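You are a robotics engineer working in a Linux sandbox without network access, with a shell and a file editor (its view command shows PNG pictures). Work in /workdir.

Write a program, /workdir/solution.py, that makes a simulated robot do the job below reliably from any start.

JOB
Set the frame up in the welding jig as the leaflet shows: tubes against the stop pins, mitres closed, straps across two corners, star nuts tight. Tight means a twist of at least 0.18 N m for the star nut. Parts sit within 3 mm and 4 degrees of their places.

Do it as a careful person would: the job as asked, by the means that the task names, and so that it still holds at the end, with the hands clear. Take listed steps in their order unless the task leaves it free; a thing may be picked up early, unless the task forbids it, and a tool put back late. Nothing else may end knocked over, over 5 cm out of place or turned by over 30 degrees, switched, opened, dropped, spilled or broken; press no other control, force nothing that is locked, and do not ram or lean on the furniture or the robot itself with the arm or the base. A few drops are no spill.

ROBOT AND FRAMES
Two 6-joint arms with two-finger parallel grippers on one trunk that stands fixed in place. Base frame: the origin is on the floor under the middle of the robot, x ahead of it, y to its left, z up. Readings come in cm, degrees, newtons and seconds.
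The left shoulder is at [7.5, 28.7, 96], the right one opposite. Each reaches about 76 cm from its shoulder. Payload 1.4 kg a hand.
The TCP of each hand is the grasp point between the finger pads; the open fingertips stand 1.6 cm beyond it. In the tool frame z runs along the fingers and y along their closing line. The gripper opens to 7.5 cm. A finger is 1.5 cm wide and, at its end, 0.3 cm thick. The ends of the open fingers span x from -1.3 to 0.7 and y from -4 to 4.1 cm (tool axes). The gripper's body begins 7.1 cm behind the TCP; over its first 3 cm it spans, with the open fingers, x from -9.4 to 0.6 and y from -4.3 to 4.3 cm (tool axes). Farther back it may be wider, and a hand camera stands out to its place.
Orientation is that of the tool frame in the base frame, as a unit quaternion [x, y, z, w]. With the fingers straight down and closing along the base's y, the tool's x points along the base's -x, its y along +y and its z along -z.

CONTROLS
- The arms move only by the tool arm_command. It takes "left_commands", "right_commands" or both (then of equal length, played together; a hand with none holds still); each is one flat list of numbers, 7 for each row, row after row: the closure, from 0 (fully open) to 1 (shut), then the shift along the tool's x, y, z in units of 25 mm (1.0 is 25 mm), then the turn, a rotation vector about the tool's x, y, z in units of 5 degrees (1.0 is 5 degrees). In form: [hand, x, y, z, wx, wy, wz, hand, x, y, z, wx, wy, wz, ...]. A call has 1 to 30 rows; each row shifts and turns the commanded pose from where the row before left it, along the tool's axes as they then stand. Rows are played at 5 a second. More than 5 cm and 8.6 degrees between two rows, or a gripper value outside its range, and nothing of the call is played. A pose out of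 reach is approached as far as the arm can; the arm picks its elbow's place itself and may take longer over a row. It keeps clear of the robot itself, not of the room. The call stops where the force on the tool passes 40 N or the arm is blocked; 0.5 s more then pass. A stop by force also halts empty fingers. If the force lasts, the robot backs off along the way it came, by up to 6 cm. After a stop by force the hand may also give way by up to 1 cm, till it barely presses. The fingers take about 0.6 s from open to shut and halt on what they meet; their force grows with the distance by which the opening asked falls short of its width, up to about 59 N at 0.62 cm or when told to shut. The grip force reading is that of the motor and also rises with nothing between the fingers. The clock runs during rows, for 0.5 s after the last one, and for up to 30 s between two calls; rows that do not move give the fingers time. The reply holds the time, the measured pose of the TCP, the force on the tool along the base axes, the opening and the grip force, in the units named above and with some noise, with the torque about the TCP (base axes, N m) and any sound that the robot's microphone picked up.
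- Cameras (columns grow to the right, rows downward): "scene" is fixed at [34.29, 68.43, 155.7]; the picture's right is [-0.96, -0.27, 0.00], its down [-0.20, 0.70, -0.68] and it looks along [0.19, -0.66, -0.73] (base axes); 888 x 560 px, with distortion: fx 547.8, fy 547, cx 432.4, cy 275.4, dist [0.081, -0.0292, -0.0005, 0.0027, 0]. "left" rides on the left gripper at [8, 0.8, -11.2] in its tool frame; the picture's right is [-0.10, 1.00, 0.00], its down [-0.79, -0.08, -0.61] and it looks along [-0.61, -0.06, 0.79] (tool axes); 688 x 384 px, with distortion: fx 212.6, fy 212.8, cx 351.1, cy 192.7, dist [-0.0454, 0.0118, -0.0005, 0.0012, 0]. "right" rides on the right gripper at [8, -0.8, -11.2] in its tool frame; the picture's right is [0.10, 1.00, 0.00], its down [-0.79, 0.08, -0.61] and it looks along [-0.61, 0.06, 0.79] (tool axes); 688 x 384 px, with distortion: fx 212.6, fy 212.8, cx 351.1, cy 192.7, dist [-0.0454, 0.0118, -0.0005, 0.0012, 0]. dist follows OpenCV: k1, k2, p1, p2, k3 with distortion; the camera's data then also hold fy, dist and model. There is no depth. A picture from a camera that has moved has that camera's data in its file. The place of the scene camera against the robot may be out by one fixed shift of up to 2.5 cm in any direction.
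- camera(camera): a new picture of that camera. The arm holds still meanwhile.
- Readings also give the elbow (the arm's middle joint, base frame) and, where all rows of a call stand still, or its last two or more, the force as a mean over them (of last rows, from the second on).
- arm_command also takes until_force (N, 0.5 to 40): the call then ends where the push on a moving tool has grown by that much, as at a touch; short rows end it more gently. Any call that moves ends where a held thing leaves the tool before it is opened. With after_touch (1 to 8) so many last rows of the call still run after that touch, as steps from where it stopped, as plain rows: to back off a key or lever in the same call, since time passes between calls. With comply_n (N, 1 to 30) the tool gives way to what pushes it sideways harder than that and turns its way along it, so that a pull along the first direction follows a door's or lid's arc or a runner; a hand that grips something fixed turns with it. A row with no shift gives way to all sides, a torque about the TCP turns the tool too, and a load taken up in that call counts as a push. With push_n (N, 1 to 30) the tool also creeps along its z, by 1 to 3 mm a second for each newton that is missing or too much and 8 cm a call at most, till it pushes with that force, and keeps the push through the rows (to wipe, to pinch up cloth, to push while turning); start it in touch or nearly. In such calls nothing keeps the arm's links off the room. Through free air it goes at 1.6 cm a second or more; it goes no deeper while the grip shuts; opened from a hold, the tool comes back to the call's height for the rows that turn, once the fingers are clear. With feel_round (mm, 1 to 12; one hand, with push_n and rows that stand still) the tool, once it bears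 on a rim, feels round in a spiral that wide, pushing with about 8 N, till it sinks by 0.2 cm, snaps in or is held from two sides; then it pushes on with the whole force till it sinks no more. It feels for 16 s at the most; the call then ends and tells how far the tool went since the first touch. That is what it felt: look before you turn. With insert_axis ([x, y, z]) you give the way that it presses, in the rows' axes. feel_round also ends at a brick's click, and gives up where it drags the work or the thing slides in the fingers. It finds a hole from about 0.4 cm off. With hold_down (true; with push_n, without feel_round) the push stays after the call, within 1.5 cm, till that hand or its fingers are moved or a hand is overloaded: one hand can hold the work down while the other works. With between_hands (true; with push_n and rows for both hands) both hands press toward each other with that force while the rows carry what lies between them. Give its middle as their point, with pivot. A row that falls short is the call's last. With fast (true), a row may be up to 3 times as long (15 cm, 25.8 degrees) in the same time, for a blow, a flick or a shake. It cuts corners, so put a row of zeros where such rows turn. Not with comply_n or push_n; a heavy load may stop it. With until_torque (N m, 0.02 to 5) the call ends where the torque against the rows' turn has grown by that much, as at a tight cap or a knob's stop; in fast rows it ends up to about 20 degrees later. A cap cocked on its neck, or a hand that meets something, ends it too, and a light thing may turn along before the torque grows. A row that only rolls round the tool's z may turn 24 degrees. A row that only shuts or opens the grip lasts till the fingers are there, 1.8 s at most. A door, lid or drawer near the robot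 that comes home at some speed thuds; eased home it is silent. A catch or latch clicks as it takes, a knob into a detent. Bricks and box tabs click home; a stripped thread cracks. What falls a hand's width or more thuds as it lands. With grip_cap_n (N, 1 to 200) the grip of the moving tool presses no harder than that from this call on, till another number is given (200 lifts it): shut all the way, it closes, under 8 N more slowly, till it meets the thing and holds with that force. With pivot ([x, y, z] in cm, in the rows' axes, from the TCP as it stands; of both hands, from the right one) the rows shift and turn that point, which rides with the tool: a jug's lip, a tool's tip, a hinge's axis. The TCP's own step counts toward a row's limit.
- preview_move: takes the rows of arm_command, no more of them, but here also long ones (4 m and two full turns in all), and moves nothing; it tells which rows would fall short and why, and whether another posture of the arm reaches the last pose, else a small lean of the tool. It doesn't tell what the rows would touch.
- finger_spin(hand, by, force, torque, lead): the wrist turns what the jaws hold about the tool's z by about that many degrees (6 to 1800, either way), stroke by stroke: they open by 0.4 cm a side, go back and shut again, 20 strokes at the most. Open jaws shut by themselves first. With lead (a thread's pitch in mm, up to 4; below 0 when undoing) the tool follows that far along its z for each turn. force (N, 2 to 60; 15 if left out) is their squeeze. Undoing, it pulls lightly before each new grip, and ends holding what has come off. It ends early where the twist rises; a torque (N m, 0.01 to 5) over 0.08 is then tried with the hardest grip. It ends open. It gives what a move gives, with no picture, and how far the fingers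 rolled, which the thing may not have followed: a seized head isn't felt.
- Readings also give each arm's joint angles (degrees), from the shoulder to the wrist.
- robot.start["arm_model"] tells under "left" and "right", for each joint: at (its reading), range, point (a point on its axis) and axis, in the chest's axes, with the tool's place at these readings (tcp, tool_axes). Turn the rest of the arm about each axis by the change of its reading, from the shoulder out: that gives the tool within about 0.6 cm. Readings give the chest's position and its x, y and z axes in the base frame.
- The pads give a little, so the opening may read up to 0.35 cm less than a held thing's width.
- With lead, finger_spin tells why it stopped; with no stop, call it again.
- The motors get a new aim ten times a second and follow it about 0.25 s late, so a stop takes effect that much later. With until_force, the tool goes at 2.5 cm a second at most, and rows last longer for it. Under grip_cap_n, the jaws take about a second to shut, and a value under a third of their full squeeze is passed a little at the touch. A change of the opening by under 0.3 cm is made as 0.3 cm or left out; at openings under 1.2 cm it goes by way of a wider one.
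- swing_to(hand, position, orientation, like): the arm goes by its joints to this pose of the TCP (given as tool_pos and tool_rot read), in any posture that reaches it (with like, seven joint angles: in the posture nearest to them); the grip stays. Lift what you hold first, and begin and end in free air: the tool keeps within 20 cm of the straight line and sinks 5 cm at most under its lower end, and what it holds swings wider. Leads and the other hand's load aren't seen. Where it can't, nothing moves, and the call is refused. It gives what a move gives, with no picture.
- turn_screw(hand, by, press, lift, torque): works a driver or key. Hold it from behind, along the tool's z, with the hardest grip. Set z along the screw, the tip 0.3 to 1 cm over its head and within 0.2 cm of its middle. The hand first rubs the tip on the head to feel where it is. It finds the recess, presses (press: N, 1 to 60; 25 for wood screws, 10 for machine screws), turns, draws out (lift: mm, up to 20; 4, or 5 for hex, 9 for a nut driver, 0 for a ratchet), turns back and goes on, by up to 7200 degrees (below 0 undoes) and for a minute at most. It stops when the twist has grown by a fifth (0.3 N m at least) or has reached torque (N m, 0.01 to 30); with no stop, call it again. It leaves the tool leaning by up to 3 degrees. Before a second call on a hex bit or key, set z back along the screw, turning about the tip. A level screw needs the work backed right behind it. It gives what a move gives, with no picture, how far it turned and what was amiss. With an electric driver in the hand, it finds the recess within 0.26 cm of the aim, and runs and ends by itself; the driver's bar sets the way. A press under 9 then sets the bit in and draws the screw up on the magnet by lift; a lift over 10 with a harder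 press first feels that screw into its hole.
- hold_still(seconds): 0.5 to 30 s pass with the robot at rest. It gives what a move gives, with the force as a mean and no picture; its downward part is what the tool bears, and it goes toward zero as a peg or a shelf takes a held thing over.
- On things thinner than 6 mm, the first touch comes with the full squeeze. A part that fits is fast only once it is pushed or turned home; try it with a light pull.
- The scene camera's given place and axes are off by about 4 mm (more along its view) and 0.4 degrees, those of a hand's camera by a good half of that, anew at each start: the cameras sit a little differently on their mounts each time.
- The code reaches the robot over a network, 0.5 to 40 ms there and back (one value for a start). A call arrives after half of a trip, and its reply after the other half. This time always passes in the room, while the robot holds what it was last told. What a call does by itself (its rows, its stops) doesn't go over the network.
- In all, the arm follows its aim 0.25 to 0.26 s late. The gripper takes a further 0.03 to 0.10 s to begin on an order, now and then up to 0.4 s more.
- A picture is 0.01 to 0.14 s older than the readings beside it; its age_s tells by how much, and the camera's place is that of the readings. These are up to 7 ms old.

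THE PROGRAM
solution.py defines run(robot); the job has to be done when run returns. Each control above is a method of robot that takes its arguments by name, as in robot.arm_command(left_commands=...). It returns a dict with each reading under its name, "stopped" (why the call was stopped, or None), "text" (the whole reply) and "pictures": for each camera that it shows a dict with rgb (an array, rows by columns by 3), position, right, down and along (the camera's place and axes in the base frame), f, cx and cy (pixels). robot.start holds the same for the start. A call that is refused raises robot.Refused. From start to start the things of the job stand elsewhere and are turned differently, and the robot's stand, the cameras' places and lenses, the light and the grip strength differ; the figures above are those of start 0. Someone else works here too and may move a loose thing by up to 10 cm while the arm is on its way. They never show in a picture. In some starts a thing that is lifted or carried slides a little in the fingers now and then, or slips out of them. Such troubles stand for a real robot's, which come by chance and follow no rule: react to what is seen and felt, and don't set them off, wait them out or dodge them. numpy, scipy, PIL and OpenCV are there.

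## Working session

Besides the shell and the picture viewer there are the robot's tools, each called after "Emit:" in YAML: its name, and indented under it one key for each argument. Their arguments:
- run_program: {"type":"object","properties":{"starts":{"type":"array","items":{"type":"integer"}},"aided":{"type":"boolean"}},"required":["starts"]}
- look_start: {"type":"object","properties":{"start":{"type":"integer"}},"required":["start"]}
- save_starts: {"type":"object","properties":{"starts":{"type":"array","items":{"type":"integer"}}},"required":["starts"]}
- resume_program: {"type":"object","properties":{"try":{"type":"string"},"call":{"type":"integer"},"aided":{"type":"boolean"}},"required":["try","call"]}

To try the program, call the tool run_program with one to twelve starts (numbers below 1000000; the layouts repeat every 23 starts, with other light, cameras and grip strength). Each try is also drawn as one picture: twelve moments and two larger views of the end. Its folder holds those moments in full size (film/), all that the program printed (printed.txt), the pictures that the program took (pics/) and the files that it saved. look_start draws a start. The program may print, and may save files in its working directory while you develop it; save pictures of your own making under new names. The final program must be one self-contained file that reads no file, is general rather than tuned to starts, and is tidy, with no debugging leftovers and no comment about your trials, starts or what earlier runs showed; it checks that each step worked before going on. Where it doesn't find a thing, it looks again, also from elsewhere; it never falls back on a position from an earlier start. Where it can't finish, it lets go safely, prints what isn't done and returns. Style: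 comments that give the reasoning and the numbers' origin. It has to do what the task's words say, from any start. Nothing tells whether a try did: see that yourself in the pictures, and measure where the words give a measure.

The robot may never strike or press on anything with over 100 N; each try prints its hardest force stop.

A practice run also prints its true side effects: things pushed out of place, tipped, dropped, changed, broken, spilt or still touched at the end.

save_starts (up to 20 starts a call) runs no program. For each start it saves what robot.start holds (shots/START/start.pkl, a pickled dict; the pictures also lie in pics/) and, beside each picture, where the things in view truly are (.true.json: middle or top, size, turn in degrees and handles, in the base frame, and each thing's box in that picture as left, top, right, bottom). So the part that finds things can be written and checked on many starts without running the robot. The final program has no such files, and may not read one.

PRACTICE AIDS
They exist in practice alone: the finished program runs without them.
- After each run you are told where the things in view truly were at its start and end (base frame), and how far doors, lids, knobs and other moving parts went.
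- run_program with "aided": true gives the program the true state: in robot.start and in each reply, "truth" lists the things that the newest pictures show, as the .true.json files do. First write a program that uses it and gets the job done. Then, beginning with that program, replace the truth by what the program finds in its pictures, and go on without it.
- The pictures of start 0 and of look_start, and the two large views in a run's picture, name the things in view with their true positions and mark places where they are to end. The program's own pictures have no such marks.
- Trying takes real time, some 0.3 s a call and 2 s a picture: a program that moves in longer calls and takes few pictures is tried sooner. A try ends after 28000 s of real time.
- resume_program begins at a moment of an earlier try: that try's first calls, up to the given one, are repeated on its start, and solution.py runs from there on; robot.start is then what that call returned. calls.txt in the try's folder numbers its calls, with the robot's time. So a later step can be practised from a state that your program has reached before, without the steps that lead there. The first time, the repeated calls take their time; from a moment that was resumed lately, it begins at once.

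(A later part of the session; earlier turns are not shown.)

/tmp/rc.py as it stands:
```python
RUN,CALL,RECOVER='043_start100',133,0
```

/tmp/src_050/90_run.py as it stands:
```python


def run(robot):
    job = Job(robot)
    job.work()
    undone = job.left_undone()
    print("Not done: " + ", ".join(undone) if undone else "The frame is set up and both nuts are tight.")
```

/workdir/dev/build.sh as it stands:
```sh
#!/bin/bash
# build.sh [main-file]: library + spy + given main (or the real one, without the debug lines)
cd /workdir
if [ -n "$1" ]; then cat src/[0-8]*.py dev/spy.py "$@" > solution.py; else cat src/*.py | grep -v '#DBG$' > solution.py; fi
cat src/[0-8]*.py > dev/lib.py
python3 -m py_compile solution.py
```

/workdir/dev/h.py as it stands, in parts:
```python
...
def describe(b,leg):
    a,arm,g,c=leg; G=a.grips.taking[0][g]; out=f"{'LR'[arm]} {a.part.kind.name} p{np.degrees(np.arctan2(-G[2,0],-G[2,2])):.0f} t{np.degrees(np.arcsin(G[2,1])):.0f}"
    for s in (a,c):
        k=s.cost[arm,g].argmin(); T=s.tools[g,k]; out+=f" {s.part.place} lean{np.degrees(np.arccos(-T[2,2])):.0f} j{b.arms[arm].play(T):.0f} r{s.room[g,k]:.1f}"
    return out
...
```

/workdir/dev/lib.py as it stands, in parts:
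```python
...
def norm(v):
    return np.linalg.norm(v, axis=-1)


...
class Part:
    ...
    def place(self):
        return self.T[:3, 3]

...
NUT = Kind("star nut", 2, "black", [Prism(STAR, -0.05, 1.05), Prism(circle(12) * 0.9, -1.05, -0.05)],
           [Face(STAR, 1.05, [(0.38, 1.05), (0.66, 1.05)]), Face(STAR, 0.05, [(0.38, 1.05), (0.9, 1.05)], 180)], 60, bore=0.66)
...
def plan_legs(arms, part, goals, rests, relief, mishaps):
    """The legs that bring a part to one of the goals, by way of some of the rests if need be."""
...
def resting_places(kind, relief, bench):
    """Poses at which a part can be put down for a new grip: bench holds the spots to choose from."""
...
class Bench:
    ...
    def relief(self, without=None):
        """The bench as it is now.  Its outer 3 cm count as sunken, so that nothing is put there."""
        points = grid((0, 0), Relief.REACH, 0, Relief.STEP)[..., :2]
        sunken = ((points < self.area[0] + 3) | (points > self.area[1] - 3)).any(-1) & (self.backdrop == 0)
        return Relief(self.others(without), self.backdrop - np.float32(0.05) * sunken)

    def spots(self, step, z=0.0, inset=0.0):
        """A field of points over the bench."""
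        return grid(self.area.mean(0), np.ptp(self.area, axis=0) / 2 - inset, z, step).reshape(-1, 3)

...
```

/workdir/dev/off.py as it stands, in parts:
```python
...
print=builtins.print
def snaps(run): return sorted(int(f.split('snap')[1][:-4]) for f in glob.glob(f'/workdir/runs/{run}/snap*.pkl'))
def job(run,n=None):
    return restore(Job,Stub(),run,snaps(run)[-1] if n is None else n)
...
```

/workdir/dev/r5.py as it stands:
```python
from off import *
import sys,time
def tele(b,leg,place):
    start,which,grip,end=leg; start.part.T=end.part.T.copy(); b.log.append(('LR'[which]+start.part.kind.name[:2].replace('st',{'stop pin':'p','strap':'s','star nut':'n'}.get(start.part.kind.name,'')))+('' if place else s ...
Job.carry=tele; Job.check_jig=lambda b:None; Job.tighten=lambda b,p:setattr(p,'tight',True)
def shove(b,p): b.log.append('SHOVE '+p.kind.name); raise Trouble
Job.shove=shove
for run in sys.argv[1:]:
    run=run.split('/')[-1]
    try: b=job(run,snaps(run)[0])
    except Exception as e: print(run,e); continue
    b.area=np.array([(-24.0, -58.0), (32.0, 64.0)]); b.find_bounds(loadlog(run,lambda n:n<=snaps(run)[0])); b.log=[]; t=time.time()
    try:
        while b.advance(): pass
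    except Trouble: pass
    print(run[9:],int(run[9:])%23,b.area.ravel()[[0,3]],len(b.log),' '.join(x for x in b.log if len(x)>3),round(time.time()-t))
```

```bash
cd /workdir && cat src/70_job.py src/90_run.py; cat dev/inj.py dev/j.py dev/off.py
```

```text
# ---------------------------------------------------------------- the job

class Place:
    """Where a part belongs.

    A part with a depth is joined to a hole or stud so high over its pose.  A tube comes down
    aside of its pose, clear of the pins and of the tubes before it, and then slides home.
    """

    def __init__(self, name, kind, T, depth=None, aside=(0, 0, 0)):
        self.name, self.kind, self.T, self.depth, self.aside = name, kind, T, depth, np.array(aside)
        self.corrections, self.tight = 0, False

    def guesses(self):
        """The poses, with their priors, from which a part that is here will be found."""
        if self.kind is not NUT:
            return [(self.T, RESTING)]
        return [(flat(*self.T[:2, 3], z, yaw), ON_STUD) for z in np.linspace(NUT_SEATED, NUT_STARTED, 3) for yaw in (0, 20, 40)]


# A nut slips 9 mm down its stud before the thread takes, and is then six turns off the strap.
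NUT_SEATED, NUT_STARTED, THREAD_PITCH = PLATE_TOP + 4.02, PLATE_TOP + 4.78, 0.125
TWIST = 0.35            # N m; as the stop comes late the nut gets about 0.6, well over the 0.18 asked
PATIENCE = 14           # troubles after which the job is given up
STROKE = 170            # degrees that fit into one call


def leaflet_steps():
    """The places to fill, step by step.  The tubes are 2 cm square and the pins' heads 2.5 cm thick."""
    tube, strap = PLATE_TOP + 1, PLATE_TOP + 2.5
    return [
        [Place(f"stop pin at ({x}, {y})", PIN, flat(x, y, PLATE_TOP + 1.2), 2.0)
         for x, y in ((2.5, 12.5), (-2.5, 12.5), (-7.5, 7.5), (-7.5, -7.5))],
        [Place("left tube", SHORT, flat(0, 10.25, tube), aside=(0, -0.3, 0))],
        [Place("near tube", LONG, flat(-5.25, 0, tube, 90), aside=(0.25, -0.6, 0))],
        [Place("far tube", LONG, flat(5.25, 0, tube, -90), aside=(0.2, -0.3, 0))],
        [Place("right tube", SHORT, flat(0, -10.25, tube, 180), aside=(0, -0.35, 0))],
        [Place(f"{side} strap", STRAP, flat(*stud, strap, 45), 2.7) for side, stud in zip(("left", "right"), STUDS)],
        [Place(f"{side} star nut", NUT, flat(*stud, NUT_STARTED), 0.95) for side, stud in zip(("left", "right"), STUDS)],
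    ]


class Job(Hands):
    """Works through the leaflet's steps, always going by what was last seen."""

    def __init__(self, robot):
        super().__init__(robot)
        self.steps = leaflet_steps()
        self.places = sum(self.steps, [])
        self.likely = [(place.kind, *guess) for place in self.places for guess in place.guesses()]
        self.checked = None             # the kind of part before which the jig was last looked over
        self.troubles = 0
        self.attempt, self.mishaps = None, []       # the arm and the tool's pose being gone for, and those that failed

    def occupant(self, place):
        """The part that is at a place, or so near that it need not be lifted again."""
        for part in self.parts:
            if part.kind is place.kind:
                if offset(part, place.T) < (0.3 if part.kind is PIN else 1.0):
                    return part

    def filled(self, place):
        """Parts are asked to be within 3 mm; half of that is aimed at, with more allowed after each try."""
        part = self.occupant(place)
        if not part or part.kind in (PIN, NUT) or any(nut.tight for nut in self.steps[-1]):
            return bool(part)           # these cannot be shifted, and what is clamped is not forced
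        covered = place.kind in TUBES and any(self.occupant(strap) for strap in self.steps[-2])
        return offset(part, place.T) < 0.17 + 0.05 * place.corrections + 0.1 * covered

    # ---- placing

    def fill(self, places):
        """Does the first leg of the cheapest way to fill one of the places."""
        kind, ways = places[0].kind, []
        taken = [self.occupant(place) for place in self.places]
        if any(self.occupant(place) for place in places):
            places = [place for place in places if self.occupant(place)][:1]
            parts = [self.occupant(places[0])]
        else:
            parts = [part for part in self.parts if part.kind is kind and part not in taken]
            # One that has strayed onto the plate comes first, as it may be in the way of the others.
            parts = [part for part in parts if over_plate(apply(part.T, kind.points)).any()
                     and part.place[2] > 1.3] or parts
        for part in parts:
            relief = self.relief(part)
            ways.append(plan_legs(self.arms, part, [place.T for place in places],
                                  lambda: resting_places(kind, relief, self.spots(6, 0, 5.5)), relief, self.mishaps))
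        legs = min(ways, key=lambda way: way[0])[1]
        if legs:
            self.carry(legs[0], next((place for place in places if place.T is legs[0][3].part.T), None))
        elif parts[0] in taken:         # it stays as it is unless that is too far out
            places[0].corrections += 1
        else:
            self.shove(parts[0])
            self.troubles += 1

    def carry(self, leg, place):
        """Takes a part from one stop to the next, which is a place in the jig or only a rest."""
        start, which, grip, end = leg
        arm, part = self.arms[which], start.part
        taken, put = (stop.cost[which, grip].argmin() for stop in (start, end))
        self.attempt = arm, start.tools[grip, taken]
        self.travel(arm, arm.joints(shifted(start.tools[grip, taken], HOVER * UP)), start.opening(grip, taken))
        seen = self.sight(arm, part)
        lies_near = place and self.occupant(place) is part
        if lies_near:
            if self.filled(place):
                return
            place.corrections += 1
        self.grasp(arm, part, seen, grip)
        T = arm.tool() if lies_near else end.tools[grip, put]
        goal, opening = most_like(end.part.T @ end.grips.alike, T @ arm.load.T), end.opening(grip, put)
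        if not lies_near:
            self.lift(arm)
            self.attempt = arm, T
            if end.grips.topples[grip]:
                return self.topple(arm, T, goal[2, 3] + part.kind.bottom, opening)
            aside = place.aside if place else 0
            self.bring(arm, goal, aside)
            depth = place.depth if place else 2.0 * (part.kind is PIN and in_plate(goal))
            self.enter(arm, goal, depth) if depth else self.lower(arm, goal, aside)
        if place and place.kind not in (PIN, NUT):
            self.slide_home(arm, goal)
        self.release(arm, goal, opening)

    # ---- tightening

    def longest_stroke(self, nut):
        """An arm, the tool's pose at the start of its best clockwise stroke on the seated nut, and that stroke's arc.

        Where upright fingers are out of reach, leaning ones go round the stud's axis.
        """
        grips, relief = GRIPS[NUT], self.relief(nut)
        T = grips.tools(Part(NUT, flat(*nut.place[:2], NUT_SEATED)))[0]
        T = np.tile(T[:, ::-1], (1, 2, 1, 1))
        step, strokes = 720 / T.shape[1], []
        roomy = np.array([relief.room(apply(row, hand_points(NUT_WIDTH + 1.8))) > 0.3 for row in T])
        for arm in self.arms:
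            play = np.minimum(arm.play(T), arm.play(shifted(T, HOVER * UP)) + 2)
            even = abs(np.diff(arm.joints(T), axis=1)).max(-1) < 2.5 * step
            for least in (3, 5):
                good = roomy & (play > least)
                for poses, row in zip(T, good[:, 1:] & good[:, :-1] & even):
                    for run, in ndimage.find_objects(ndimage.label(row)[0]):
                        spare = max(run.stop - run.start - int(STROKE / step), 0)
                        first, last = run.start + spare // 2, run.stop - (spare + 1) // 2
                        arc, lean = (last - first) * step, np.degrees(np.arccos(-poses[0, 2, 2]))
                        # Nearly stretched, the arm wavers; so joint travel in hand is worth a shorter stroke.
                        strokes.append((arc - lean + spare / 10 + 10 * least, arm, poses[first], arc))
        if not strokes:
            raise Trouble("no hand can turn the nut")
        return max(strokes, key=lambda stroke: stroke[0])[1:]

    def nut_height(self, arm, nut, place):
        """Measures how far a nut on its stud still is over the strap."""
        view = self.look(arm)
        seen = max((fit_part([view], Part(NUT, T), self.others(nut), prior) for T, prior in place.guesses()),
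                   key=lambda part: part.share)
        print("   nut", seen.place, round(seen.place[2] - NUT_SEATED, 2), round(seen.share, 2))  #DBG
        if not is_there(seen):
            self.forget(nut)
            raise Trouble("the nut is not on its stud")
        nut.T = seen.T
        return seen.place[2] - NUT_SEATED

    def tighten(self, place):
        """Runs a nut down stroke by stroke till it resists."""
        nut = self.occupant(place)
        axis = pose(p=(*place.T[:2, 3], 0))
        nut.T[:2, 3] = axis[:2, 3]
        arm, start, arc = self.longest_stroke(nut)
        print("   stroke", arm.side, arc, np.degrees(np.arccos(-start[2, 2])))  #DBG
        opening = NUT_WIDTH + 1.8

        def hand(turned, height):
            return shifted(axis @ pose(turn(2, -turned)) @ inverse(axis) @ start, np.multiply.outer(height, UP))

        self.travel(arm, arm.joints(hand(0, HOVER)), opening)
        height = self.nut_height(arm, nut, place)
        arm.settle(hand(0, HOVER), 0.2)
        arm.glide(hand(0, height), 5)
        ahead, back = arc * eased(int(arc / 6.4) + 1), arc * (1 - eased(int(arc / 6.4) + 1))
        for _ in range(int(9 * 360 / arc)):
            arm.settle(hand(0, height), 0.25, tries=2)
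            arm.grip(0)
            if abs(arm.opening - NUT_WIDTH) > 0.45:
                raise Trouble("the fingers do not close on the nut")
            height = max(height - THREAD_PITCH * arc / 360, 0)
            try:
                # The aim sinks 2 mm more than the thread does, which presses lightly for it to take.
                arm.follow(arm.joints(hand(ahead, height - 0.2)), free=False, until_torque=TWIST)
                turned = arc
            except Stopped as stop:
                turned = wrap(heading(start[:3, 1]) - heading(arm.tool()[:3, 1]))
                print("   ", stop, turned, height)  #DBG
                if self.resists(arm, hand, turned):
                    self.let_go(arm, opening)
                    place.tight = self.nut_height(arm, nut, place) < 0.25
                    if not place.tight:
                        raise Trouble("the nut resists before it is down on the strap")
                    return
            print("   turned", gap(hand(turned, height), arm.tool()), np.array(arm.reply[arm.side + "_ft_torque"]))  #DBG
            arm.grip(opening)
            arm.follow(arm.joints(hand(back[back < turned + 1], height)))
        raise Trouble("the nut does not get tight")

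    def resists(self, arm, hand, turned):
        """Whether the gripped nut stands a steady twist, as the motors' torque shows it."""
        height = arm.tool()[2, 3] - hand(turned, 0)[2, 3]
        for ahead in range(3, 16, 2):
            arm.send([arm.joints(hand(turned + ahead, height))] * 4)
            twist = arm.reply[arm.side + "_ft_torque"][2]
            print("   resists", ahead, twist, gap(hand(turned, height), arm.tool()))  #DBG
            if twist > 0.45:
                return True
        return False

    # ---- the whole

    def check_jig(self):
        """Measures all that is in the jig once more, from three sides."""
        self.review(self.look_over(np.array([place.T[:3, 3] for place in self.places]), 3, 10))

    def advance(self):
        """Does the next thing that is to be done; says whether there was one."""
        if not self.surveyed:
            self.survey()
            return True
        for step in self.steps:
            if places := [place for place in step if not self.filled(place)]:
                kind = places[0].kind
                if kind in (STRAP, NUT) and self.checked is not kind:
                    self.checked = kind
                    self.check_jig()
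                elif kind in self.missing():
                    self.search(np.zeros(3))
                    if kind in self.missing():
                        raise Trouble(f"a {kind.name} was not found")
                else:
                    self.fill(places)
                return True
        for place in self.steps[-1]:
            if not place.tight:
                self.tighten(place)
                return True
        self.check_jig()
        return False

    def recover(self):
        """Gets the hand empty and clear, then looks what has become of the things near it."""
        if self.busy and self.surveyed:
            place = self.busy.tool()[:3, 3]
            self.empty_hand()
            self.search(place)

    def work(self):
        """Advances till all is done or patience is at an end, and recovers after each trouble."""
        upset = False
        for _ in range(80):             # twelve parts with up to four legs each, looks, tightening and second tries
            try:
                if upset:
                    self.recover()
                    upset = False
                if not self.advance():
                    break
                self.attempt = None
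            except (Trouble, ValueError) as trouble:        # a fit or a plan without a solution raises the latter
                print("Trouble:", trouble)
                isinstance(trouble, Trouble) or say("BUG", __import__("traceback").format_exc()[-600:])  #DBG
                upset, self.troubles = True, self.troubles + 1
                self.mishaps, self.attempt = self.mishaps + [self.attempt] * bool(self.attempt), None
            if self.troubles > PATIENCE:
                break

    def withdraw(self):
        """Takes the empty hands back to where they began."""
        for step in (self.empty_hand, self.park, lambda: [arm.swing(arm.home) for arm in self.arms]):
            try:
                step()
            except (Trouble, ValueError) as trouble:
                print("Trouble:", trouble)

    def done(self, place):
        """Whether a place was last seen filled within the 3 mm and 4 degrees that are asked."""
        part = self.occupant(place)
        if not part or part.kind in (PIN, NUT):
            return bool(part) and (part.kind is PIN or place.tight)
        miss = gap(part.T, place.T)
        return norm(miss[:3]) < 0.3 and abs(wrap(miss[5], 180)) < 4

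    def left_undone(self):
        return [place.name for place in self.places if not self.done(place)]


def run(robot):
    job = Job(robot)
    try:
        job.work()
    finally:
        job.withdraw()
        undone = job.left_undone()
        print("Not done: " + ", ".join(undone) if undone else "The frame is set up and both nuts are tight.")
_rng=np.random.default_rng(int(time.time()*1e3)%2**31); _P={PIN:.1,LONG:0,SHORT:0,STRAP:0,NUT:.8}; _count={}
_send=Arm.send; _travel=Bench.travel
def _inj_travel(b,arm,q,opening=None):
    L=arm.load; arm.slip=bool(L and L.lifted and _count.get(L.kind,0)<(4 if L.kind is NUT else 1) and _rng.random()<_P[L.kind] and b.troubles<PATIENCE-4 and b.attempt)
    try: _travel(b,arm,q,opening)
    finally: arm.slip=False
def _inj_send(a,aims,openings=None,**k):
    if getattr(a,'slip',False):
        a.slip=False; n=int(_rng.integers(2,max(min(len(aims)-5,14),3))); _count[a.load.kind]=_count.get(a.load.kind,0)+1
        _send(a,aims[:n+2],[0]*n+[a.load.width+1.5]*2); a.aim=None
        raise Stopped(f'INJ {a.load.kind.name} row {n}/{len(aims)} z{(a.tool()@a.load.T)[2,3]:.0f}')
    return _send(a,aims,openings,**k)
Arm.send=_inj_send; Bench.travel=_inj_travel; PATIENCE=18
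CHAT=False
def plate_in_base(b):
    p=(b.arms[0].mount@inverse(nudged(b.arms[0].base,b.arms[0].errors[MOUNT])))[:3,3]
    return np.array([41+5*round((p[0]-41)/5),0.5+5*round((p[1]-0.5)/5),74])
_TN={'stop pin':'red stop pin','long tube':'long mitred tube','short tube':'short mitred tube','strap':'corner strap','star nut':'star nut','pin holder':'stop pin holder'}
def true_of(b,p,tr):
    c=[t for t in tr if t['name']==_TN[p.kind.name]]
    if not c: return ''
    o=plate_in_base(b); t=min(c,key=lambda t:norm(t['centre']-o-p.place)); mid=apply(p.T,(0,0,-1.0 if p.kind is PIN else 0))
    return f"true-belief {t['centre']-o-mid} tilt {t['tilt']} vs {np.degrees(np.arccos(np.clip(p.T[2,2],-1,1))):.0f}"+(f" yaw {wrap(t['yaw']-heading(p.T[:3,0]),180):.1f}" if p.kind not in(PIN,NUT) else '')
def wrapm(cls,name,before=None,after=None):
    f=getattr(cls,name)
    def g(self,*a,**k):
        if before: before(self,*a,**k)
        r=f(self,*a,**k)
        if after: after(self,*a,**k)
        return r
    setattr(cls,name,g)
def clock(b): return f"[{b.arms[0].robot.n} {b.arms[0].robot.clock:.0f}s cpu{time.process_time():.0f}]"
wrapm(Job,'carry',lambda b,leg,place:print('LEG',clock(b),describe(b,leg),place and place.name))
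wrapm(Job,'advance',snap)
wrapm(Job,'recover',lambda b:(print('RECOVER',clock(b)),snap(b)))
wrapm(Job,'tighten',lambda b,p:print('TIGHTEN',clock(b)))
wrapm(Job,'pick_out',None,lambda b,*a:print('   picked out; missing',[k.name for k in b.missing()],clock(b)))
wrapm(Job,'survey',None,lambda b:print('   parts',[(p.kind.name[:6],p.place.round(0).tolist(),round(float(p.fit),2)) for p in b.parts]))
wrapm(Job,'inspect',None,lambda b,a:a.robot.truth and print('      ',true_of(b,Part(a.load.kind,a.tool()@a.load.T),a.robot.truth)))
def finish(b):
    say('END',clock(b),'troubles',b.troubles,'undone',len(b.left_undone()),b.left_undone()[:2])
PATIENCE=12
def run(robot):
    b=Job(Spy(robot))
    try: b.work(); b.withdraw(); finish(b)
    finally: dump()
import resource
def finish(b):
    say('END',clock(b),'troubles',b.troubles,'undone',len(b.left_undone()),b.left_undone()[:2],resource.getrusage(0).ru_maxrss//1000,'MB')
wrapm(Job,'shove',lambda b,p:say('SHOVE',clock(b),p.kind.name,p.place.round(0),p.T[2,:3].round(1)))
wrapm(Job,'topple',lambda b,*a:say('TOPPLE',clock(b)))
_po=Job.pick_out
def _po2(b,views,*a):
    old=list(b.parts); _po(b,views,*a); tr=[t for e in LOG[-len(views):] for t in e['truth']]
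    if len(old)>3:
        for p in b.parts:
            if p not in old: print('   FOUND',p.kind.name,p.place,p.T[2,:3],round(p.fit,2),true_of(b,p,tr))
        for k in set(b.missing()): print('   MISSING',k.name,{(*(np.array(t['centre'])-plate_in_base(b)).round(0).tolist(),t['tilt']) for t in tr if t['name']==_TN[k.name]})
Job.pick_out=_po2
from show import *
import glob,os
class Stub:
    Refused=Exception
    def __init__(s,start=None): s.start=start
os.chdir('/tmp'); exec(open('/workdir/dev/spy.py').read()); os.chdir('/workdir/dev'); exec(open('/workdir/dev/h.py').read())
print=builtins.print
def snaps(run): return sorted(int(f.split('snap')[1][:-4]) for f in glob.glob(f'/workdir/runs/{run}/snap*.pkl'))
def job(run,n=None):
    return restore(Job,Stub(),run,snaps(run)[-1] if n is None else n)
def relief_image(b,k=1):
    h=b.relief().heights[...,0]; return cv2.applyColorMap(np.clip(h*25,0,255).astype(np.uint8),cv2.COLORMAP_TURBO)[150:450,200:700][::-1,::-1]
_j=open('/workdir/dev/j.py').read(); exec(_j[_j.index('def plate_in_base'):_j.index('def wrapm')])
```

```bash
cd /workdir && dev/build.sh dev/h.py dev/j.py && cd dev && sed -i 's/b.log=\[\]; t=time.time()/b.log=[]; b.surveyed=True; t=time.time()/' r5.py && cat h.py | head -60 && ls ../runs | wc -l && python3 - <<'E'
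import glob,os
from collections import defaultdict
d=defaultdict(list)
for r in sorted(os.listdir('/workdir/runs')):
    if int(r[:3])>=30 and glob.glob(f'/workdir/runs/{r}/snap*.pkl'): d[int(r[9:])%23].append(r)
for k in sorted(d): print(k,d[k])
E
```

```text
PIN_GOALS=[flat(x,y,PLATE_TOP+1.2) for x,y in ((2.5,12.5),(-2.5,12.5),(-7.5,7.5),(-7.5,-7.5))]
def state(a,goal,tag):
    r=a.reply; P=a.tool()@a.load.T; tip=apply(P,(0,0,a.load.kind.bottom))-apply(goal,(0,0,a.load.kind.bottom))
    print(f'   [{a.robot.n}]',tag,'tip',tip,'rot',gap(goal,P)[3:],'F',np.array(r[a.side+'_contact_force']),'M',np.array(r[a.side+'_ft_torque']),'open',a.opening,r['stopped'] or '')
def describe(b,leg):
    a,arm,g,c=leg; G=a.grips.taking[0][g]; out=f"{'LR'[arm]} {a.part.kind.name} p{np.degrees(np.arctan2(-G[2,0],-G[2,2])):.0f} t{np.degrees(np.arcsin(G[2,1])):.0f}"
    for s in (a,c):
        k=s.cost[arm,g].argmin(); T=s.tools[g,k]; out+=f" {s.part.place} lean{np.degrees(np.arccos(-T[2,2])):.0f} j{b.arms[arm].play(T):.0f} r{s.room[g,k]:.1f}"
    return out
def truth(a,name):
    print('   truth',[(t['centre'],t['yaw'],t['tilt']) for t in a.robot.truth if name in t['name'] and 'holder' not in t['name']])

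def quick(b,sides):
    global CHAT
    CHAT=False; views=[]
    for a in b.arms: a.swing(b.waiting(a))
    for a in b.arms: views+=b.find_jig(a)
    for a in b.arms:
        if a.side in sides:
            pts=b.spots(3,1.5,2); pts=pts[(a.sign*pts[:,1]>10)&(abs(pts[:,1])<52)]; had=np.zeros(len(pts))
            views+=[b.look_at(a,pts,had,5) for _ in range(3)]
    b.find_bounds(views); b.pick_out(views,(5,0),(27,58))
def best_leg(b,kind,goals,done=()):
    best=(np.inf,)
    for p in b.parts:
        if p.kind is kind and p not in done:
            rel=b.relief(p); c,legs=plan_legs(b.arms,p,goals,lambda:resting_places(kind,rel,b.spots(6,0,5)),rel)
            if c<best[0]: best=(c,legs)
    print('LEG',round(best[0],2),len(best[1]),describe(b,best[1][0])); return best[1]
def raw(a,rows,**opt):
    t=a.reply['clock']; r=a.note(a.robot.arm_command(**{a.side+'_commands':list(map(float,np.ravel(rows)))},**opt)); a.aim=None
    print('   raw',opt.keys(),round(r['clock']-t,1),'s:',' / '.join(l for l in r['text'].split('\n') if not l.startswith(('left_','right_','clock','chest','truth')))[:400])
    return r
123
0 ['035_start0', '036_start23', '038_start46']
1 ['035_start1', '036_start24', '038_start47', '040_start70', '043_start93', '048_start116']
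2 ['035_start2', '038_start48']
3 ['036_start26', '038_start49', '040_start72']
4 ['036_start27', '038_start50']
5 ['036_start28', '038_start51']
6 ['035_start6', '036_start29', '038_start52', '040_start75', '043_start75', '043_start98', '048_start121']
7 ['036_start30', '038_start53', '040_start76', '043_start76', '043_start99', '046_start99', '048_start122']
8 ['035_start8', '036_start31', '038_start54', '040_start77', '043_start100', '045_start100', '047_start100', '048_start123']
9 ['036_start32', '038_start55', '048_start101', '050_start124']
10 ['036_start33', '038_start56', '048_start102', '050_start125']
11 ['030_start11', '031_start11', '033_start11', '034_start11', '038_start57', '048_start103', '050_start126']
12 ['036_start35', '039_start58', '049_start104', '050_start127']
13 ['036_start36', '039_start59', '049_start105', '050_start128']
14 ['039_start60', '049_start106', '050_start129']
15 ['039_start61', '049_start107', '050_start130']
16 ['039_start62', '049_start108', '050_start131']
17 ['035_start17', '039_start63', '049_start109']
18 ['039_start64']
19 ['039_start65']
20 ['040_start66']
21 ['040_start67']
22 ['040_start68', '043_start68', '043_start91', '044_start91', '048_start114']
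```

```bash
cd /workdir/dev && export OMP_NUM_THREADS=1 && (timeout 550 python3 r5.py 038_start46 048_start116 038_start48 040_start72 038_start50 038_start51 048_start121 048_start122 048_start123 048_start101 048_start102 048_start103 > /tmp/r5a.txt 2>&1 &) ; timeout 550 python3 r5.py 050_start127 050_start128 050_start129 050_start130 050_start131 049_start109 039_start64 039_start65 040_start66 040_start67 048_start114 050_start124 > /tmp/r5b.txt 2>&1; sleep 20; cat /tmp/r5a.txt /tmp/r5b.txt
```

```text
46 0 [-20.6  60.2] 15 Lsh[-15,38] Llo[-15,-4] Rs[-15,-4] 9
116 1 [-20.2  60. ] 14 Rp[-15,-10] Llo[-15,-4] 10
48 2 [-20.4  60.2] 16 Rp[-8,-12] Rp[-15,-34] Llo[-15,-16] Rs[-15,-22] 12
72 3 [-20.6  60.4] 13 Rs[-15,-16] 6
50 4 [-20.6  60.2] 15 Rp[-8,-12] Rp[-15,-10] Rn[-15,-22] 14
51 5 [-20.8  60.2] 14 Rp[-8,-12] Rn[-15,-22] 7
121 6 [-20.4  60.2] 14 Rp[-15,-28] Lp[-15,-28] 17
122 7 [-20.2  60. ] 16 Rp[-8,-12] Llo[-15,-4] Rn[-15,-28] Rn[-15,-28] 14
123 8 [-20.2  60. ] 15 Rp[-15,-10] Llo[-15,32] Lsh[-15,-4] 14
101 9 [-20.6  60.2] 16 Rp[-8,-12] Llo[-15,-22] Llo[-15,-22] Lsh[-15,-4] 13
102 10 [-20.4  60. ] 17 Rp[-8,-12] Rp[-8,-12] Llo[-15,-4] Rs[-15,-16] Rn[-15,-22] 12
103 11 [-20.2  60.2] 12  2
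127 12 [-24.  64.] 0  17
128 13 [-24.  64.] 0  17
129 14 [-24.  64.] 0  17
130 15 [-24.  64.] 0  17
131 16 [-24.  64.] 0  17
109 17 [-20.2  60.2] 13 Rp[-8,-12] 7
64 18 [-21.2  60.2] 15 Rp[-8,-12] Llo[-16,-10] Rs[-16,-16] 10
65 19 [-20.8  60.2] 14 Rp[-8,-12] Lsh[-15,8] 11
66 20 [-20.4  60.8] 14 Rp[-8,-12] Rn[-15,-22] 9
67 21 [-20.2  60.2] 13 Rp[-8,-12] 5
114 22 [-20.4  60.2] 16 Rp[-8,-12] Rp[-8,-12] Llo[-15,14] Rs[-15,-10] 15
124 9 [-24.  64.] 0  18
```

```bash
cd /workdir/dev && export OMP_NUM_THREADS=1 && sed -i 's/snaps(run)\[0\]/first(run)/g' r5.py && sed -i 's/^for run in sys.argv/first=lambda run:[n for n in snaps(run) if n>5][0]\nfor run in sys.argv/' r5.py && (timeout 550 python3 r5.py 050_start127 050_start128 050_start129 050_start130 050_start131 050_start124 > /tmp/r5b.txt 2>&1 &) ; cat > z1.py <<'E'
from off import *
import sys,time
for run in ['050_start124','050_start125','050_start127','050_start129','050_start130','050_start131']:
    seen=[]
    for n in snaps(run):
        try: b=job(run,n)
        except Exception as e: continue
        for p in b.parts:
            if p.kind is NUT and p.T[2,2]<0.9 and not any(norm(p.place-s)<6 for s in seen):
                seen.append(p.place)
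                rel=b.relief(p); t=time.time()
                c,legs=plan_legs(b.arms,p,[pl.T for pl in b.steps[-1]],lambda:resting_places(NUT,rel,b.spots(6,0,5.5)),rel,[])
                print(run,n,p.place.round(0),round(p.T[2,2],2),round(c,2),len(legs),describe(b,legs[0]) if legs else '',round(time.time()-t))
E
timeout 550 python3 z1.py; cat /tmp/r5b.txt
```

```text
050_start124 483 [  2. -19.   1.] -1.0 8.56 2 L star nut p-130 t0 [  2.46 -18.98   1.06] lean50 j36 r0.6 [-15.1  -34.5    1.05] lean35 j10 r2.2 1
050_start124 608 [ -5. -21.   1.] -1.0 8.41 2 R star nut p-130 t0 [ -4.62 -21.02   1.07] lean50 j41 r2.2 [-15.1  -34.5    1.05] lean35 j20 r2.2 1
050_start124 766 [-14. -19.   1.] -1.0 8.41 2 R star nut p-130 t0 [-14.44 -18.84   1.05] lean50 j32 r2.2 [-15.1  -34.5    1.05] lean35 j20 r2.2 1
050_start124 845 [-16. -25.   1.] -1.0 8.41 2 R star nut p-130 t0 [-15.77 -24.82   1.06] lean50 j10 r2.2 [-15.1  -34.5    1.05] lean35 j20 r2.2 1
050_start125 430 [  2. -31.   1.] -1.0 8.41 2 R star nut p-130 t0 [  2.37 -31.05   1.06] lean50 j42 r1.0 [-14.9  -22.5    1.05] lean35 j13 r2.2 1
050_start125 661 [ -8. -34.   1.] -1.0 8.41 2 R star nut p-130 t0 [ -7.67 -33.89   1.06] lean50 j10 r1.4 [-14.9  -22.5    1.05] lean35 j13 r2.2 1
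050_start125 752 [-16. -37.   1.] -1.0 8.41 2 R star nut p-130 t0 [-15.6  -36.68   1.06] lean50 j18 r2.2 [-14.9  -22.5    1.05] lean35 j13 r2.2 1
050_start125 896 [-14. -43.   1.] -1.0 8.41 2 R star nut p-130 t0 [-13.77 -42.85   1.06] lean50 j14 r2.2 [-14.9  -22.5    1.05] lean35 j13 r2.2 1
050_start127 314 [  1. -22.   1.] -1.0 8.41 2 R star nut p-130 t0 [  1.21 -21.58   1.06] lean50 j42 r1.0 [-14.9  -22.5    1.05] lean35 j18 r2.2 1
050_start127 461 [ -6. -22.   1.] -1.0 8.41 2 R star nut p-130 t0 [ -5.63 -21.55   1.06] lean50 j15 r1.4 [-14.9  -22.5    1.05] lean35 j18 r2.2 1
050_start127 573 [-13. -20.   1.] -1.0 8.41 2 L star nut p-130 t0 [-13.07 -20.29   1.06] lean50 j57 r1.4 [-14.9  -10.5    1.05] lean35 j20 r2.2 1
050_start127 898 [-16. -26.   1.] -1.0 8.41 2 L star nut p-130 t0 [-15.65 -26.43   1.06] lean50 j46 r1.4 [-14.9  -10.5    1.05] lean35 j20 r2.2 1
050_start127 1104 [-16. -35.   1.] -1.0 8.41 2 R star nut p-130 t0 [-15.52 -35.16   1.06] lean50 j17 r2.2 [-14.9  -22.5    1.05] lean35 j18 r2.2 1
050_start129 353 [  4. -43.   1.] -1.0 8.41 2 R star nut p-130 t0 [  3.92 -43.33   1.06] lean50 j16 r2.2 [-15.3  -34.5    1.05] lean35 j17 r2.2 1
050_start129 385 [ -6. -46.   1.] -1.0 8.41 2 R star nut p-130 t0 [ -5.64 -46.44   1.06] lean50 j10 r2.2 [-15.3  -34.5    1.05] lean35 j17 r2.2 1
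050_start129 480 [-16. -46.   1.] -1.0 8.41 2 R star nut p-130 t0 [-15.93 -45.53   1.06] lean50 j12 r2.2 [-15.3  -34.5    1.05] lean35 j17 r2.2 1
050_start129 580 [-16. -37.   1.] -1.0 8.41 2 L star nut p-130 t0 [-15.68 -36.74   1.06] lean50 j47 r2.2 [-15.3  -34.5    1.05] lean35 j13 r2.2 1
050_start130 400 [ -5. -19.   1.] -1.0 8.41 2 L star nut p-130 t0 [ -4.95 -19.35   1.05] lean50 j44 r1.4 [-14.7  -40.5    1.05] lean35 j14 r1.4 1
050_start130 585 [-15. -20.   1.] -1.0 8.41 2 R star nut p-130 t0 [-14.73 -20.22   1.05] lean50 j34 r2.2 [-14.7  -40.5    1.05] lean35 j26 r2.2 1
050_start130 706 [-16. -11.   1.] -1.0 8.41 2 L star nut p-130 t0 [-15.86 -11.11   1.05] lean50 j21 r1.4 [-14.7  -40.5    1.05] lean35 j9 r2.2 1
050_start130 873 [-19.  -6.   1.] -1.0 inf 0  1
050_start131 422 [  2. -20.   1.] -1.0 8.41 2 L star nut p-130 t0 [  2.12 -19.78   1.06] lean50 j25 r1.0 [-14.9  -10.5    1.05] lean35 j20 r2.2 1
050_start131 552 [ -4. -20.   1.] -1.0 8.41 2 R star nut p-130 t0 [ -4.43 -19.51   1.05] lean50 j39 r2.2 [-14.9  -22.5    1.05] lean35 j25 r1.0 1
050_start131 763 [-14. -21.   1.] -1.0 8.41 2 L star nut p-130 t0 [-14.28 -20.8    1.06] lean50 j57 r2.2 [-14.9  -10.5    1.05] lean35 j20 r2.2 1
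050_start131 832 [  1. -27.   1.] -1.0 8.41 2 R star nut p-130 t0 [  0.52 -26.51   1.06] lean50 j37 r1.0 [-14.9  -22.5    1.05] lean35 j25 r1.0 1
050_start131 983 [ -6. -26.   1.] -1.0 8.41 2 R star nut p-130 t0 [ -6.25 -25.75   1.06] lean50 j10 r2.2 [-14.9  -10.5    1.05] lean35 j15 r1.4 1
050_start131 1153 [-16. -13.   1.] -1.0 8.41 2 L star nut p-130 t0 [-15.94 -13.35   1.06] lean50 j34 r2.2 [-14.9  -10.5    1.05] lean35 j20 r2.2 1
050_start131 1352 [-15. -27.   1.] -1.0 8.41 2 R star nut p-130 t0 [-14.86 -26.94   1.06] lean50 j11 r2.2 [-14.9  -22.5    1.05] lean35 j10 r2.2 1
```

```bash
cd /workdir && cat /tmp/r5b.txt; cat dev/res.sh; cat dev/spy.py; dev/res.sh 050_start127 314; tail -12 solution.py
```

```text
127 12 [-20.4  64. ] 13 Llo[-15,-4] 6
128 13 [-20.2  60.2] 13 Rp[-8,-12] 7
129 14 [-20.8  60. ] 13 Rp[-8,-12] 7
130 15 [-20.2  60.2] 14 Llo[-15,-4] Lsh[-15,-4] 5
131 16 [-20.4  60.2] 14 Rp[-8,-12] Rn[-15,-22] 8
124 9 [-20.6  60.2] 16 Rp[-8,-12] Llo[-15,-22] Llo[-15,-22] Lsh[-15,-4] 13
#!/bin/bash
# res.sh RUN CALL [recover]
cd /workdir; echo "RUN,CALL,RECOVER='$1',$2,${3:-0}" > /tmp/rc.py; dev/build.sh dev/h.py dev/j.py /tmp/rc.py dev/jr.py
import pickle,time
np.set_printoptions(suppress=True,precision=2,linewidth=200)
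LOG=[]; TRUTH={}
import builtins
_dbg=open('dbg.txt','w',buffering=1)
def say(*a): builtins.print(*a); builtins.print(*a,file=_dbg)
def print(*a):
    builtins.print(*a,file=_dbg)
    if a and str(a[0]).startswith(('Trouble','SLID')): builtins.print(' '.join(map(str,a)).replace('Trouble: ','! ')[:110])
class Spy:
    def __init__(s,robot): s.r=robot; s.start=robot.start; s.Refused=robot.Refused; s.n=0; s.truth=[]; s.clock=0; s.reply=None
    def __getattr__(s,k):
        f=getattr(s.r,k)
        def g(**kw):
            s.n+=1; r=f(**kw); s.reply=r; s.clock=r.get('clock',s.clock)
            if k=='camera':
                s.last=r['pictures'][kw['camera']]; s.truth=r.get('truth',[])
            return r
        return g
_look=Bench.look
def _spy_look(self,arm):
    pre=arm.tool(); q0=arm.q; v=_look(self,arm); r=arm.robot
    if CHAT: print(f'  [{r.n}] look {arm.side} holes {getattr(v,"holes",0)} corr',gap(pre,arm.tool()),'sd',np.sqrt(np.diag(v.doubt_at(arm.tool()[:3,3]))))
    pic=dict(r.last); pic['rgb']=cv2.imencode('.png',pic['rgb'])[1] if KEEP else None
    LOG.append(dict(n=r.n,side=arm.side,pic=pic,T=v.T,lens=arm.lens(),opening=arm.opening,truth=r.truth,holes=getattr(v,'holes',0),
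        parts=[(p.kind.name,p.T) for p in self.parts],load=arm.load and (arm.load.kind.name,arm.load.T),wood=arm.wood,doubt=v.doubt,q=arm.q))
    v.n=r.n
    return v
Bench.look=_spy_look; KEEP=True
MOVES=[]
def dump(): pickle.dump(LOG,open('log.pkl','wb')); pickle.dump(MOVES,open('moves.pkl','wb'))
CHAT=True
_follow=Arm.follow
def _spy_follow(self,path,*a,**k):
    q0=self.q; r=_follow(self,path,*a,**k); miss=self.q-path[-1]
    MOVES.append(dict(side=self.side,n=self.robot.n,q0=q0,path=np.array(path),q=self.q,free=k.get('free',True),load=self.load and (self.load.kind.name,self.load.T),
        F=self.reply[self.side+'_contact_force'],M=self.reply[self.side+'_ft_torque'],aim=backward(self.aim)))
    if CHAT and abs(miss).max()>0.6: print(f'  [{self.robot.n}] miss',miss,'rows',len(path),'peak',abs(np.diff(np.r_[[q0],path],axis=0)).max(0).round(1))
    return r
Arm.follow=_spy_follow
_KINDS={k.name:k for k in (PIN,LONG,SHORT,STRAP,NUT,HOLDER)}
def plain(o):
    if isinstance(o,Part): return ('Part',{k:(v.name if isinstance(v,Kind) else v) for k,v in o.__dict__.items() if not isinstance(v,(Part,Stop))})
    return o
def unplain(o):
    if isinstance(o,tuple) and o[0]=='Part':
        p=Part(_KINDS[o[1]['kind']],o[1]['T']); p.__dict__.update({k:v for k,v in o[1].items() if k!='kind'}); return p
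    return o
def snap(b):
    n=b.arms[0].robot.n
    d=dict(arms=[{k:plain(v) for k,v in a.__dict__.items() if k not in('robot','field','reply')} for a in b.arms],parts=[plain(p) for p in b.parts],
           backdrop=b.backdrop.astype(np.float16),busy=b.busy and b.arms.index(b.busy),n=n,extra={k:v for k,v in b.__dict__.items() if k in('troubles','area')},likely=[(k.name,T) for k,T,p in b.likely if p is RESTING],dropped=[k.name for k in b.dropped],places=[(p.corrections,p.tight) for p in getattr(b,'places',[])],checked=getattr(b,'checked',None) and b.checked.name)
    pickle.dump(d,open(f'snap{n}.pkl','wb'))
def restore(cls,robot,run,n):
    d=pickle.load(open(f'/workdir/runs/{run}/snap{n}.pkl','rb')); r=Spy(robot); now=robot.start
    r.start=pickle.load(open(f'/workdir/shots/{int(run.split("start")[1])%23}/start.pkl','rb')); b=cls(r); r.n=n
    for a,s in zip(b.arms,d['arms']): a.__dict__.update({k:unplain(v) for k,v in s.items()}); a.reply=now
    b.parts=[unplain(p) for p in d['parts']]; b.backdrop=d['backdrop'].astype(np.float32); b.busy=None if d['busy'] is None else b.arms[d['busy']]
    b.__dict__.update(d['extra'])
    for p,(c,t) in zip(getattr(b,'places',[]),d.get('places',[])): p.corrections,p.tight=c,t
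    b.likely+=[(_KINDS[k],T,RESTING) for k,T in d.get('likely',[])[10:]]; b.dropped={_KINDS[k] for k in d.get('dropped',[])}
    b.checked=_KINDS.get(d.get('checked')); return b
    if len(old)>3:
        for p in b.parts:
            if p not in old: print('   FOUND',p.kind.name,p.place,p.T[2,:3],round(p.fit,2),true_of(b,p,tr))
        for k in set(b.missing()): print('   MISSING',k.name,{(*(np.array(t['centre'])-plate_in_base(b)).round(0).tolist(),t['tilt']) for t in tr if t['name']==_TN[k.name]})
Job.pick_out=_po2
RUN,CALL,RECOVER='050_start127',314,0
def run(robot):
    b=restore(Job,robot,RUN,CALL); b.arms[0].robot.reply=robot.start; b.surveyed=True
    try:
        if RECOVER: b.recover()
        b.work(); b.withdraw(); finish(b)
    finally: dump()
```

Emit:
resume_program:
  try: "050_start127"
  call: 314
  aided: true

```text
start 127: the program ran to its end; ended at 1482 s after 326 calls; force stops 0; side effects: none; picture: runs/051_start127/film.png
truly, at the start (base frame, cm): red stop pin middle [59.0, 0.5, 76.2], turned 118.0 degrees; red stop pin middle [63.3, -5.4, 76.2], turned -112.0 degrees; red stop pin middle [63.0, -11.2, 76.2], turned 98.0 degrees; red stop pin middle [66.2, -23.8, 76.2], turned 144.0 degrees; long mitred tube middle [65.0, 35.1, 75.0], turned -70.0 degrees; long mitred tube middle [53.0, 40.2, 75.0], turned -95.0 degrees; short mitred tube middle [38.7, 45.5, 75.0], turned 15.0 degrees; short mitred tube middle [39.2, 34.7, 75.0], turned -77.0 degrees; corner strap middle [31.6, -10.9, 74.5], turned -71.0 degrees; corner strap middle [38.2, -9.8, 74.5], turned -96.0 degrees; star nut middle [46.1, -7.7, 75.0], turned -19.0 degrees; star nut middle [35.4, -20.9, 75.0], turned -72.0 degrees; stop pin holder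 middle [53.5, -18.1, 75.2], turned -90.0 degrees
truly, at the end (base frame, cm): red stop pin middle [48.5, 23.0, 76.8], turned 130.0 degrees; red stop pin middle [43.5, 23.0, 76.8], turned -67.0 degrees; red stop pin middle [38.5, 18.0, 76.8], turned 114.0 degrees; red stop pin middle [38.5, 3.0, 76.8], turned 143.0 degrees; long mitred tube middle [51.3, 10.4, 77.6], turned 90.0 degrees; long mitred tube middle [40.8, 10.5, 77.6], turned -90.0 degrees; short mitred tube middle [46.0, 0.3, 77.6], turned 0.0 degrees; short mitred tube middle [46.1, 20.8, 77.6], turned -180.0 degrees; corner strap middle [43.6, 18.0, 79.1], turned 45.0 degrees; corner strap middle [48.5, 2.9, 79.1], turned -135.0 degrees; star nut middle [43.5, 18.0, 80.6], turned -157.0 degrees; star nut middle [48.5, 3.0, 80.6], turned 115.0 degrees; stop pin holder middle [53.5, -18.1, 75.2], turned -90.0 degrees
TOPPLE [344 594s cpu4]
SHOVE [383 697s cpu33] star nut [-28.   2.   1.] [ 0. -0.  1.]
! no finger gets at the star nut
TOPPLE [460 940s cpu79]
END [640 1482s cpu91] troubles 2 undone 0 [] 564 MB
```

```bash
cd /workdir && grep -v "miss\b\|turned \[" runs/051_start127/dbg.txt | cut -c1-200 | head -70
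```

```text
LEG [314 0s cpu2] R star nut p-5 t0 [-10.64 -31.34   1.05] lean5 j56 r2.2 [ 2.5  -7.5   7.38] lean5 j6 r1.4 right star nut
   sight star nut [-0.01 -0.07 -0.    0.    0.    0.74] -0.01 0.66 0.6 60
   at grip [-0.09 -0.01  0.05 -0.04  0.    0.25]
   gripped [-0.03  0.02  0.03 -0.11 -0.18  0.36] 3.65 59.0
   lifted [ 0.12  0.02 -0.04  0.05 -0.2  -0.06]
   inspect [-0.02  0.    0.02  0.01  0.3  -0.  ] 0.55 0.46 49 3.65
       true-belief [0.09 0.02 0.05] tilt 0 vs 0
   inspect [-0.03  0.01  0.02  0.01  0.27  0.05] 0.58 0.54 49 3.65
       true-belief [ 0.03 -0.09  0.12] tilt 0 vs 0
   [329] above tip [0.01 0.08 1.26] rot [ 0.07 -0.15  0.04] F [ 3.1  2.3 -1.3] M [-0.04 -0.02  0.03] open 3.65 
   [330] peck tip [0.01 0.04 0.28] rot [ 0.06  0.   -0.02] F [ 1.   1.3 -1. ] M [-0.02  0.    0.03] open 3.65 
   [331] seat tip [-0.06 -0.01 -0.09] rot [-0.11  0.04  0.02] F [-2.7 -2.8 -0.7] M [-0.01 -0.05 -0.04] open 3.65 
   [332] seen tip [-0.06  0.04 -0.07] rot [-0.01  0.01  0.03] F [-2.7 -2.8 -0.7] M [-0.01 -0.05 -0.04] open 3.65 
   sight star nut [ 0.05 -0.01  0.    0.   -0.    0.85] 0.0 0.61 0.56 60
LEG [336 580s cpu4] R star nut p-130 t0 [  1.21 -21.58   1.06] lean50 j44 r1.0 [-14.9  -22.5    1.05] lean35 j18 r2.2 None
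   sight star nut [-0.18 -0.15  0.   -0.   -0.   -3.39] 0.11 0.44 0.41 68
   at grip [-0.05 -0.13 -0.02  0.02  0.04 -0.09]
   gripped [-0.04 -0.12 -0.02  0.06  0.13 -0.17] 3.66 59.0
   lifted [-0.12 -0.08 -0.15 -0.31  0.28 -0.08]
   inspect [ 0.04 -0.    0.02  0.02 -0.14 -0.05] 0.24 0.1 36 3.66
       true-belief [ 0.08  0.15 -0.07] tilt 180 vs 180
TOPPLE [344 594s cpu4]
   inspect [ 0.04 -0.01  0.03  0.02  0.04 -0.04] 0.33 0.1 38 3.66
       true-belief [-0.06  0.02 -0.24] tilt 96 vs 96
   [348] low tip [0.02 0.08 0.34] rot [ 0.06 -0.17  0.12] F [ 2.   0.9 -1.2] M [ 0.04 -0.01  0.02] open 3.66 
   [349] seat tip [0.08 0.04 0.19] rot [-0.08  0.06  0.04] F [0.7 0.8 1.5] M [-0.03  0.06  0.  ] open 3.66 
   review stop pin [-7.49 -7.52  3.8 ] [ 0.01  0.02 -0.    0.    0.    0.  ] 0.82 137
   review star nut [ 2.49 -7.47  7.38] [ 0.01 -0.03 -0.   -0.    0.   -2.53] 0.61 60
   picked out; missing ['star nut'] [360 628s cpu11]
   MISSING star nut {(-15.0, -21.0, 2.0, 90), (2.0, -8.0, 7.0, 0)}
   review stop pin [-7.48 -7.51  3.8 ] [-0.02 -0.   -0.    0.    0.   -0.  ] 0.8 189
   review short tube [  0.01 -10.25   3.61] [ 0.    0.    0.    0.   -0.   -0.04] 0.83 109
   review star nut [ 2.5  -7.49  7.38] [ 0.    0.   -0.   -0.    0.   -0.09] 0.61 60
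   picked out; missing ['star nut'] [368 652s cpu20]
   MISSING star nut {(-15.0, -21.0, 2.0, 90), (2.0, -8.0, 7.0, 0)}
   review pin holder [  7.51 -28.63   1.19] [ 0.    0.08 -0.   -0.    0.01 -0.15] 0.84 220
   review stop pin [-7.5  -7.51  3.8 ] [ 0.03  0.01 -0.    0.    0.    0.  ] 0.76 187
   review long tube [-5.2  -0.02  3.6 ] [ 0.01 -0.    0.    0.   -0.    0.01] 0.87 134
   review short tube [  0.01 -10.24   3.61] [-0.    0.01  0.    0.    0.    0.04] 0.82 144
   review strap [ 2.41 -7.57  5.11] [ 0.03  0.   -0.    0.   -0.   -0.1 ] 0.68 160
   review star nut [ 2.5  -7.49  7.38] [ 0.01 -0.01 -0.    0.    0.01  0.79] 0.61 239
   found star nut [-28.02   2.1    1.05] [-0.  0.  1.] 0.48
   picked out; missing [] [383 697s cpu32]
   FOUND star nut [-28.02   2.1    1.05] [ 0. -0.  1.] 0.48 true-belief [ 13.12 -22.9    0.85] tilt 90 vs 0
SHOVE [383 697s cpu33] star nut [-28.   2.   1.] [ 0. -0.  1.]
Trouble: no finger gets at the star nut
RECOVER [383 697s cpu34]
   review stop pin [-7.47 -7.5   3.8 ] [-0.02 -0.02 -0.   -0.   -0.   -0.  ] 0.78 137
   review long tube [-5.19 -0.02  3.6 ] [ 0.   -0.02  0.   -0.    0.    0.02] 0.92 107
   review short tube [  0.01 -10.23   3.61] [ 0.01 -0.    0.   -0.    0.    0.04] 0.81 93
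   review strap [ 2.44 -7.56  5.1 ] [ 0.01  0.02  0.   -0.   -0.    0.01] 0.78 87
   review star nut [ 2.5  -7.5   7.38] [ 0.05 -0.03 -0.    0.    0.    0.65] 0.68 120
   picked out; missing ['star nut'] [395 735s cpu40]
   MISSING star nut {(-15.0, -21.0, 2.0, 90), (2.0, -8.0, 7.0, 0)}
   review stop pin [-7.49 -7.53  3.8 ] [ 0.01 -0.01 -0.   -0.   -0.   -0.  ] 0.75 184
   review long tube [-5.19 -0.05  3.61] [-0.   -0.01  0.   -0.    0.   -0.06] 0.9 195
   review short tube [  0.02 -10.24   3.61] [-0.01  0.    0.01 -0.    0.    0.02] 0.81 126
   review strap [ 2.45 -7.54  5.1 ] [-0.01 -0.02  0.    0.   -0.    0.03] 0.71 167
   review star nut [ 2.55 -7.53  7.38] [-0.01 -0.01 -0.    0.01  0.   -0.46] 0.68 235
   picked out; missing ['star nut'] [404 762s cpu47]
   MISSING star nut {(-15.0, -21.0, 2.0, 90), (2.0, -8.0, 7.0, 0)}
   review pin holder [  7.51 -28.55   1.19] [-0.03 -0.05 -0.   -0.    0.    0.09] 0.87 141
   review stop pin [-7.49  7.52  3.8 ] [-0.01 -0.01 -0.    0.   -0.   -0.  ] 0.74 116
   review stop pin [-7.48 -7.54  3.8 ] [ 0.  0. -0. -0. -0.  0.] 0.76 182
   review stop pin [ 2.51 12.5   3.8 ] [ 0.01 -0.   -0.   -0.    0.    0.  ] 0.69 80
   review stop pin [-2.47 12.48  3.8 ] [ 0.    0.01 -0.   -0.    0.   -0.  ] 0.7 43
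   review short tube [ 0.06 10.25  3.6 ] [-0.    0.03  0.    0.   -0.    0.03] 0.85 67
   review long tube [-5.19 -0.06  3.61] [ 0.    0.01  0.   -0.    0.    0.07] 0.91 247
   review long tube [ 5.25 -0.13  3.6 ] [ 0.01 -0.01  0.   -0.   -0.   -0.01] 0.86 226
   review short tube [  0.01 -10.23   3.62] [ 0.   -0.    0.01 -0.    0.   -0.  ] 0.81 124
```

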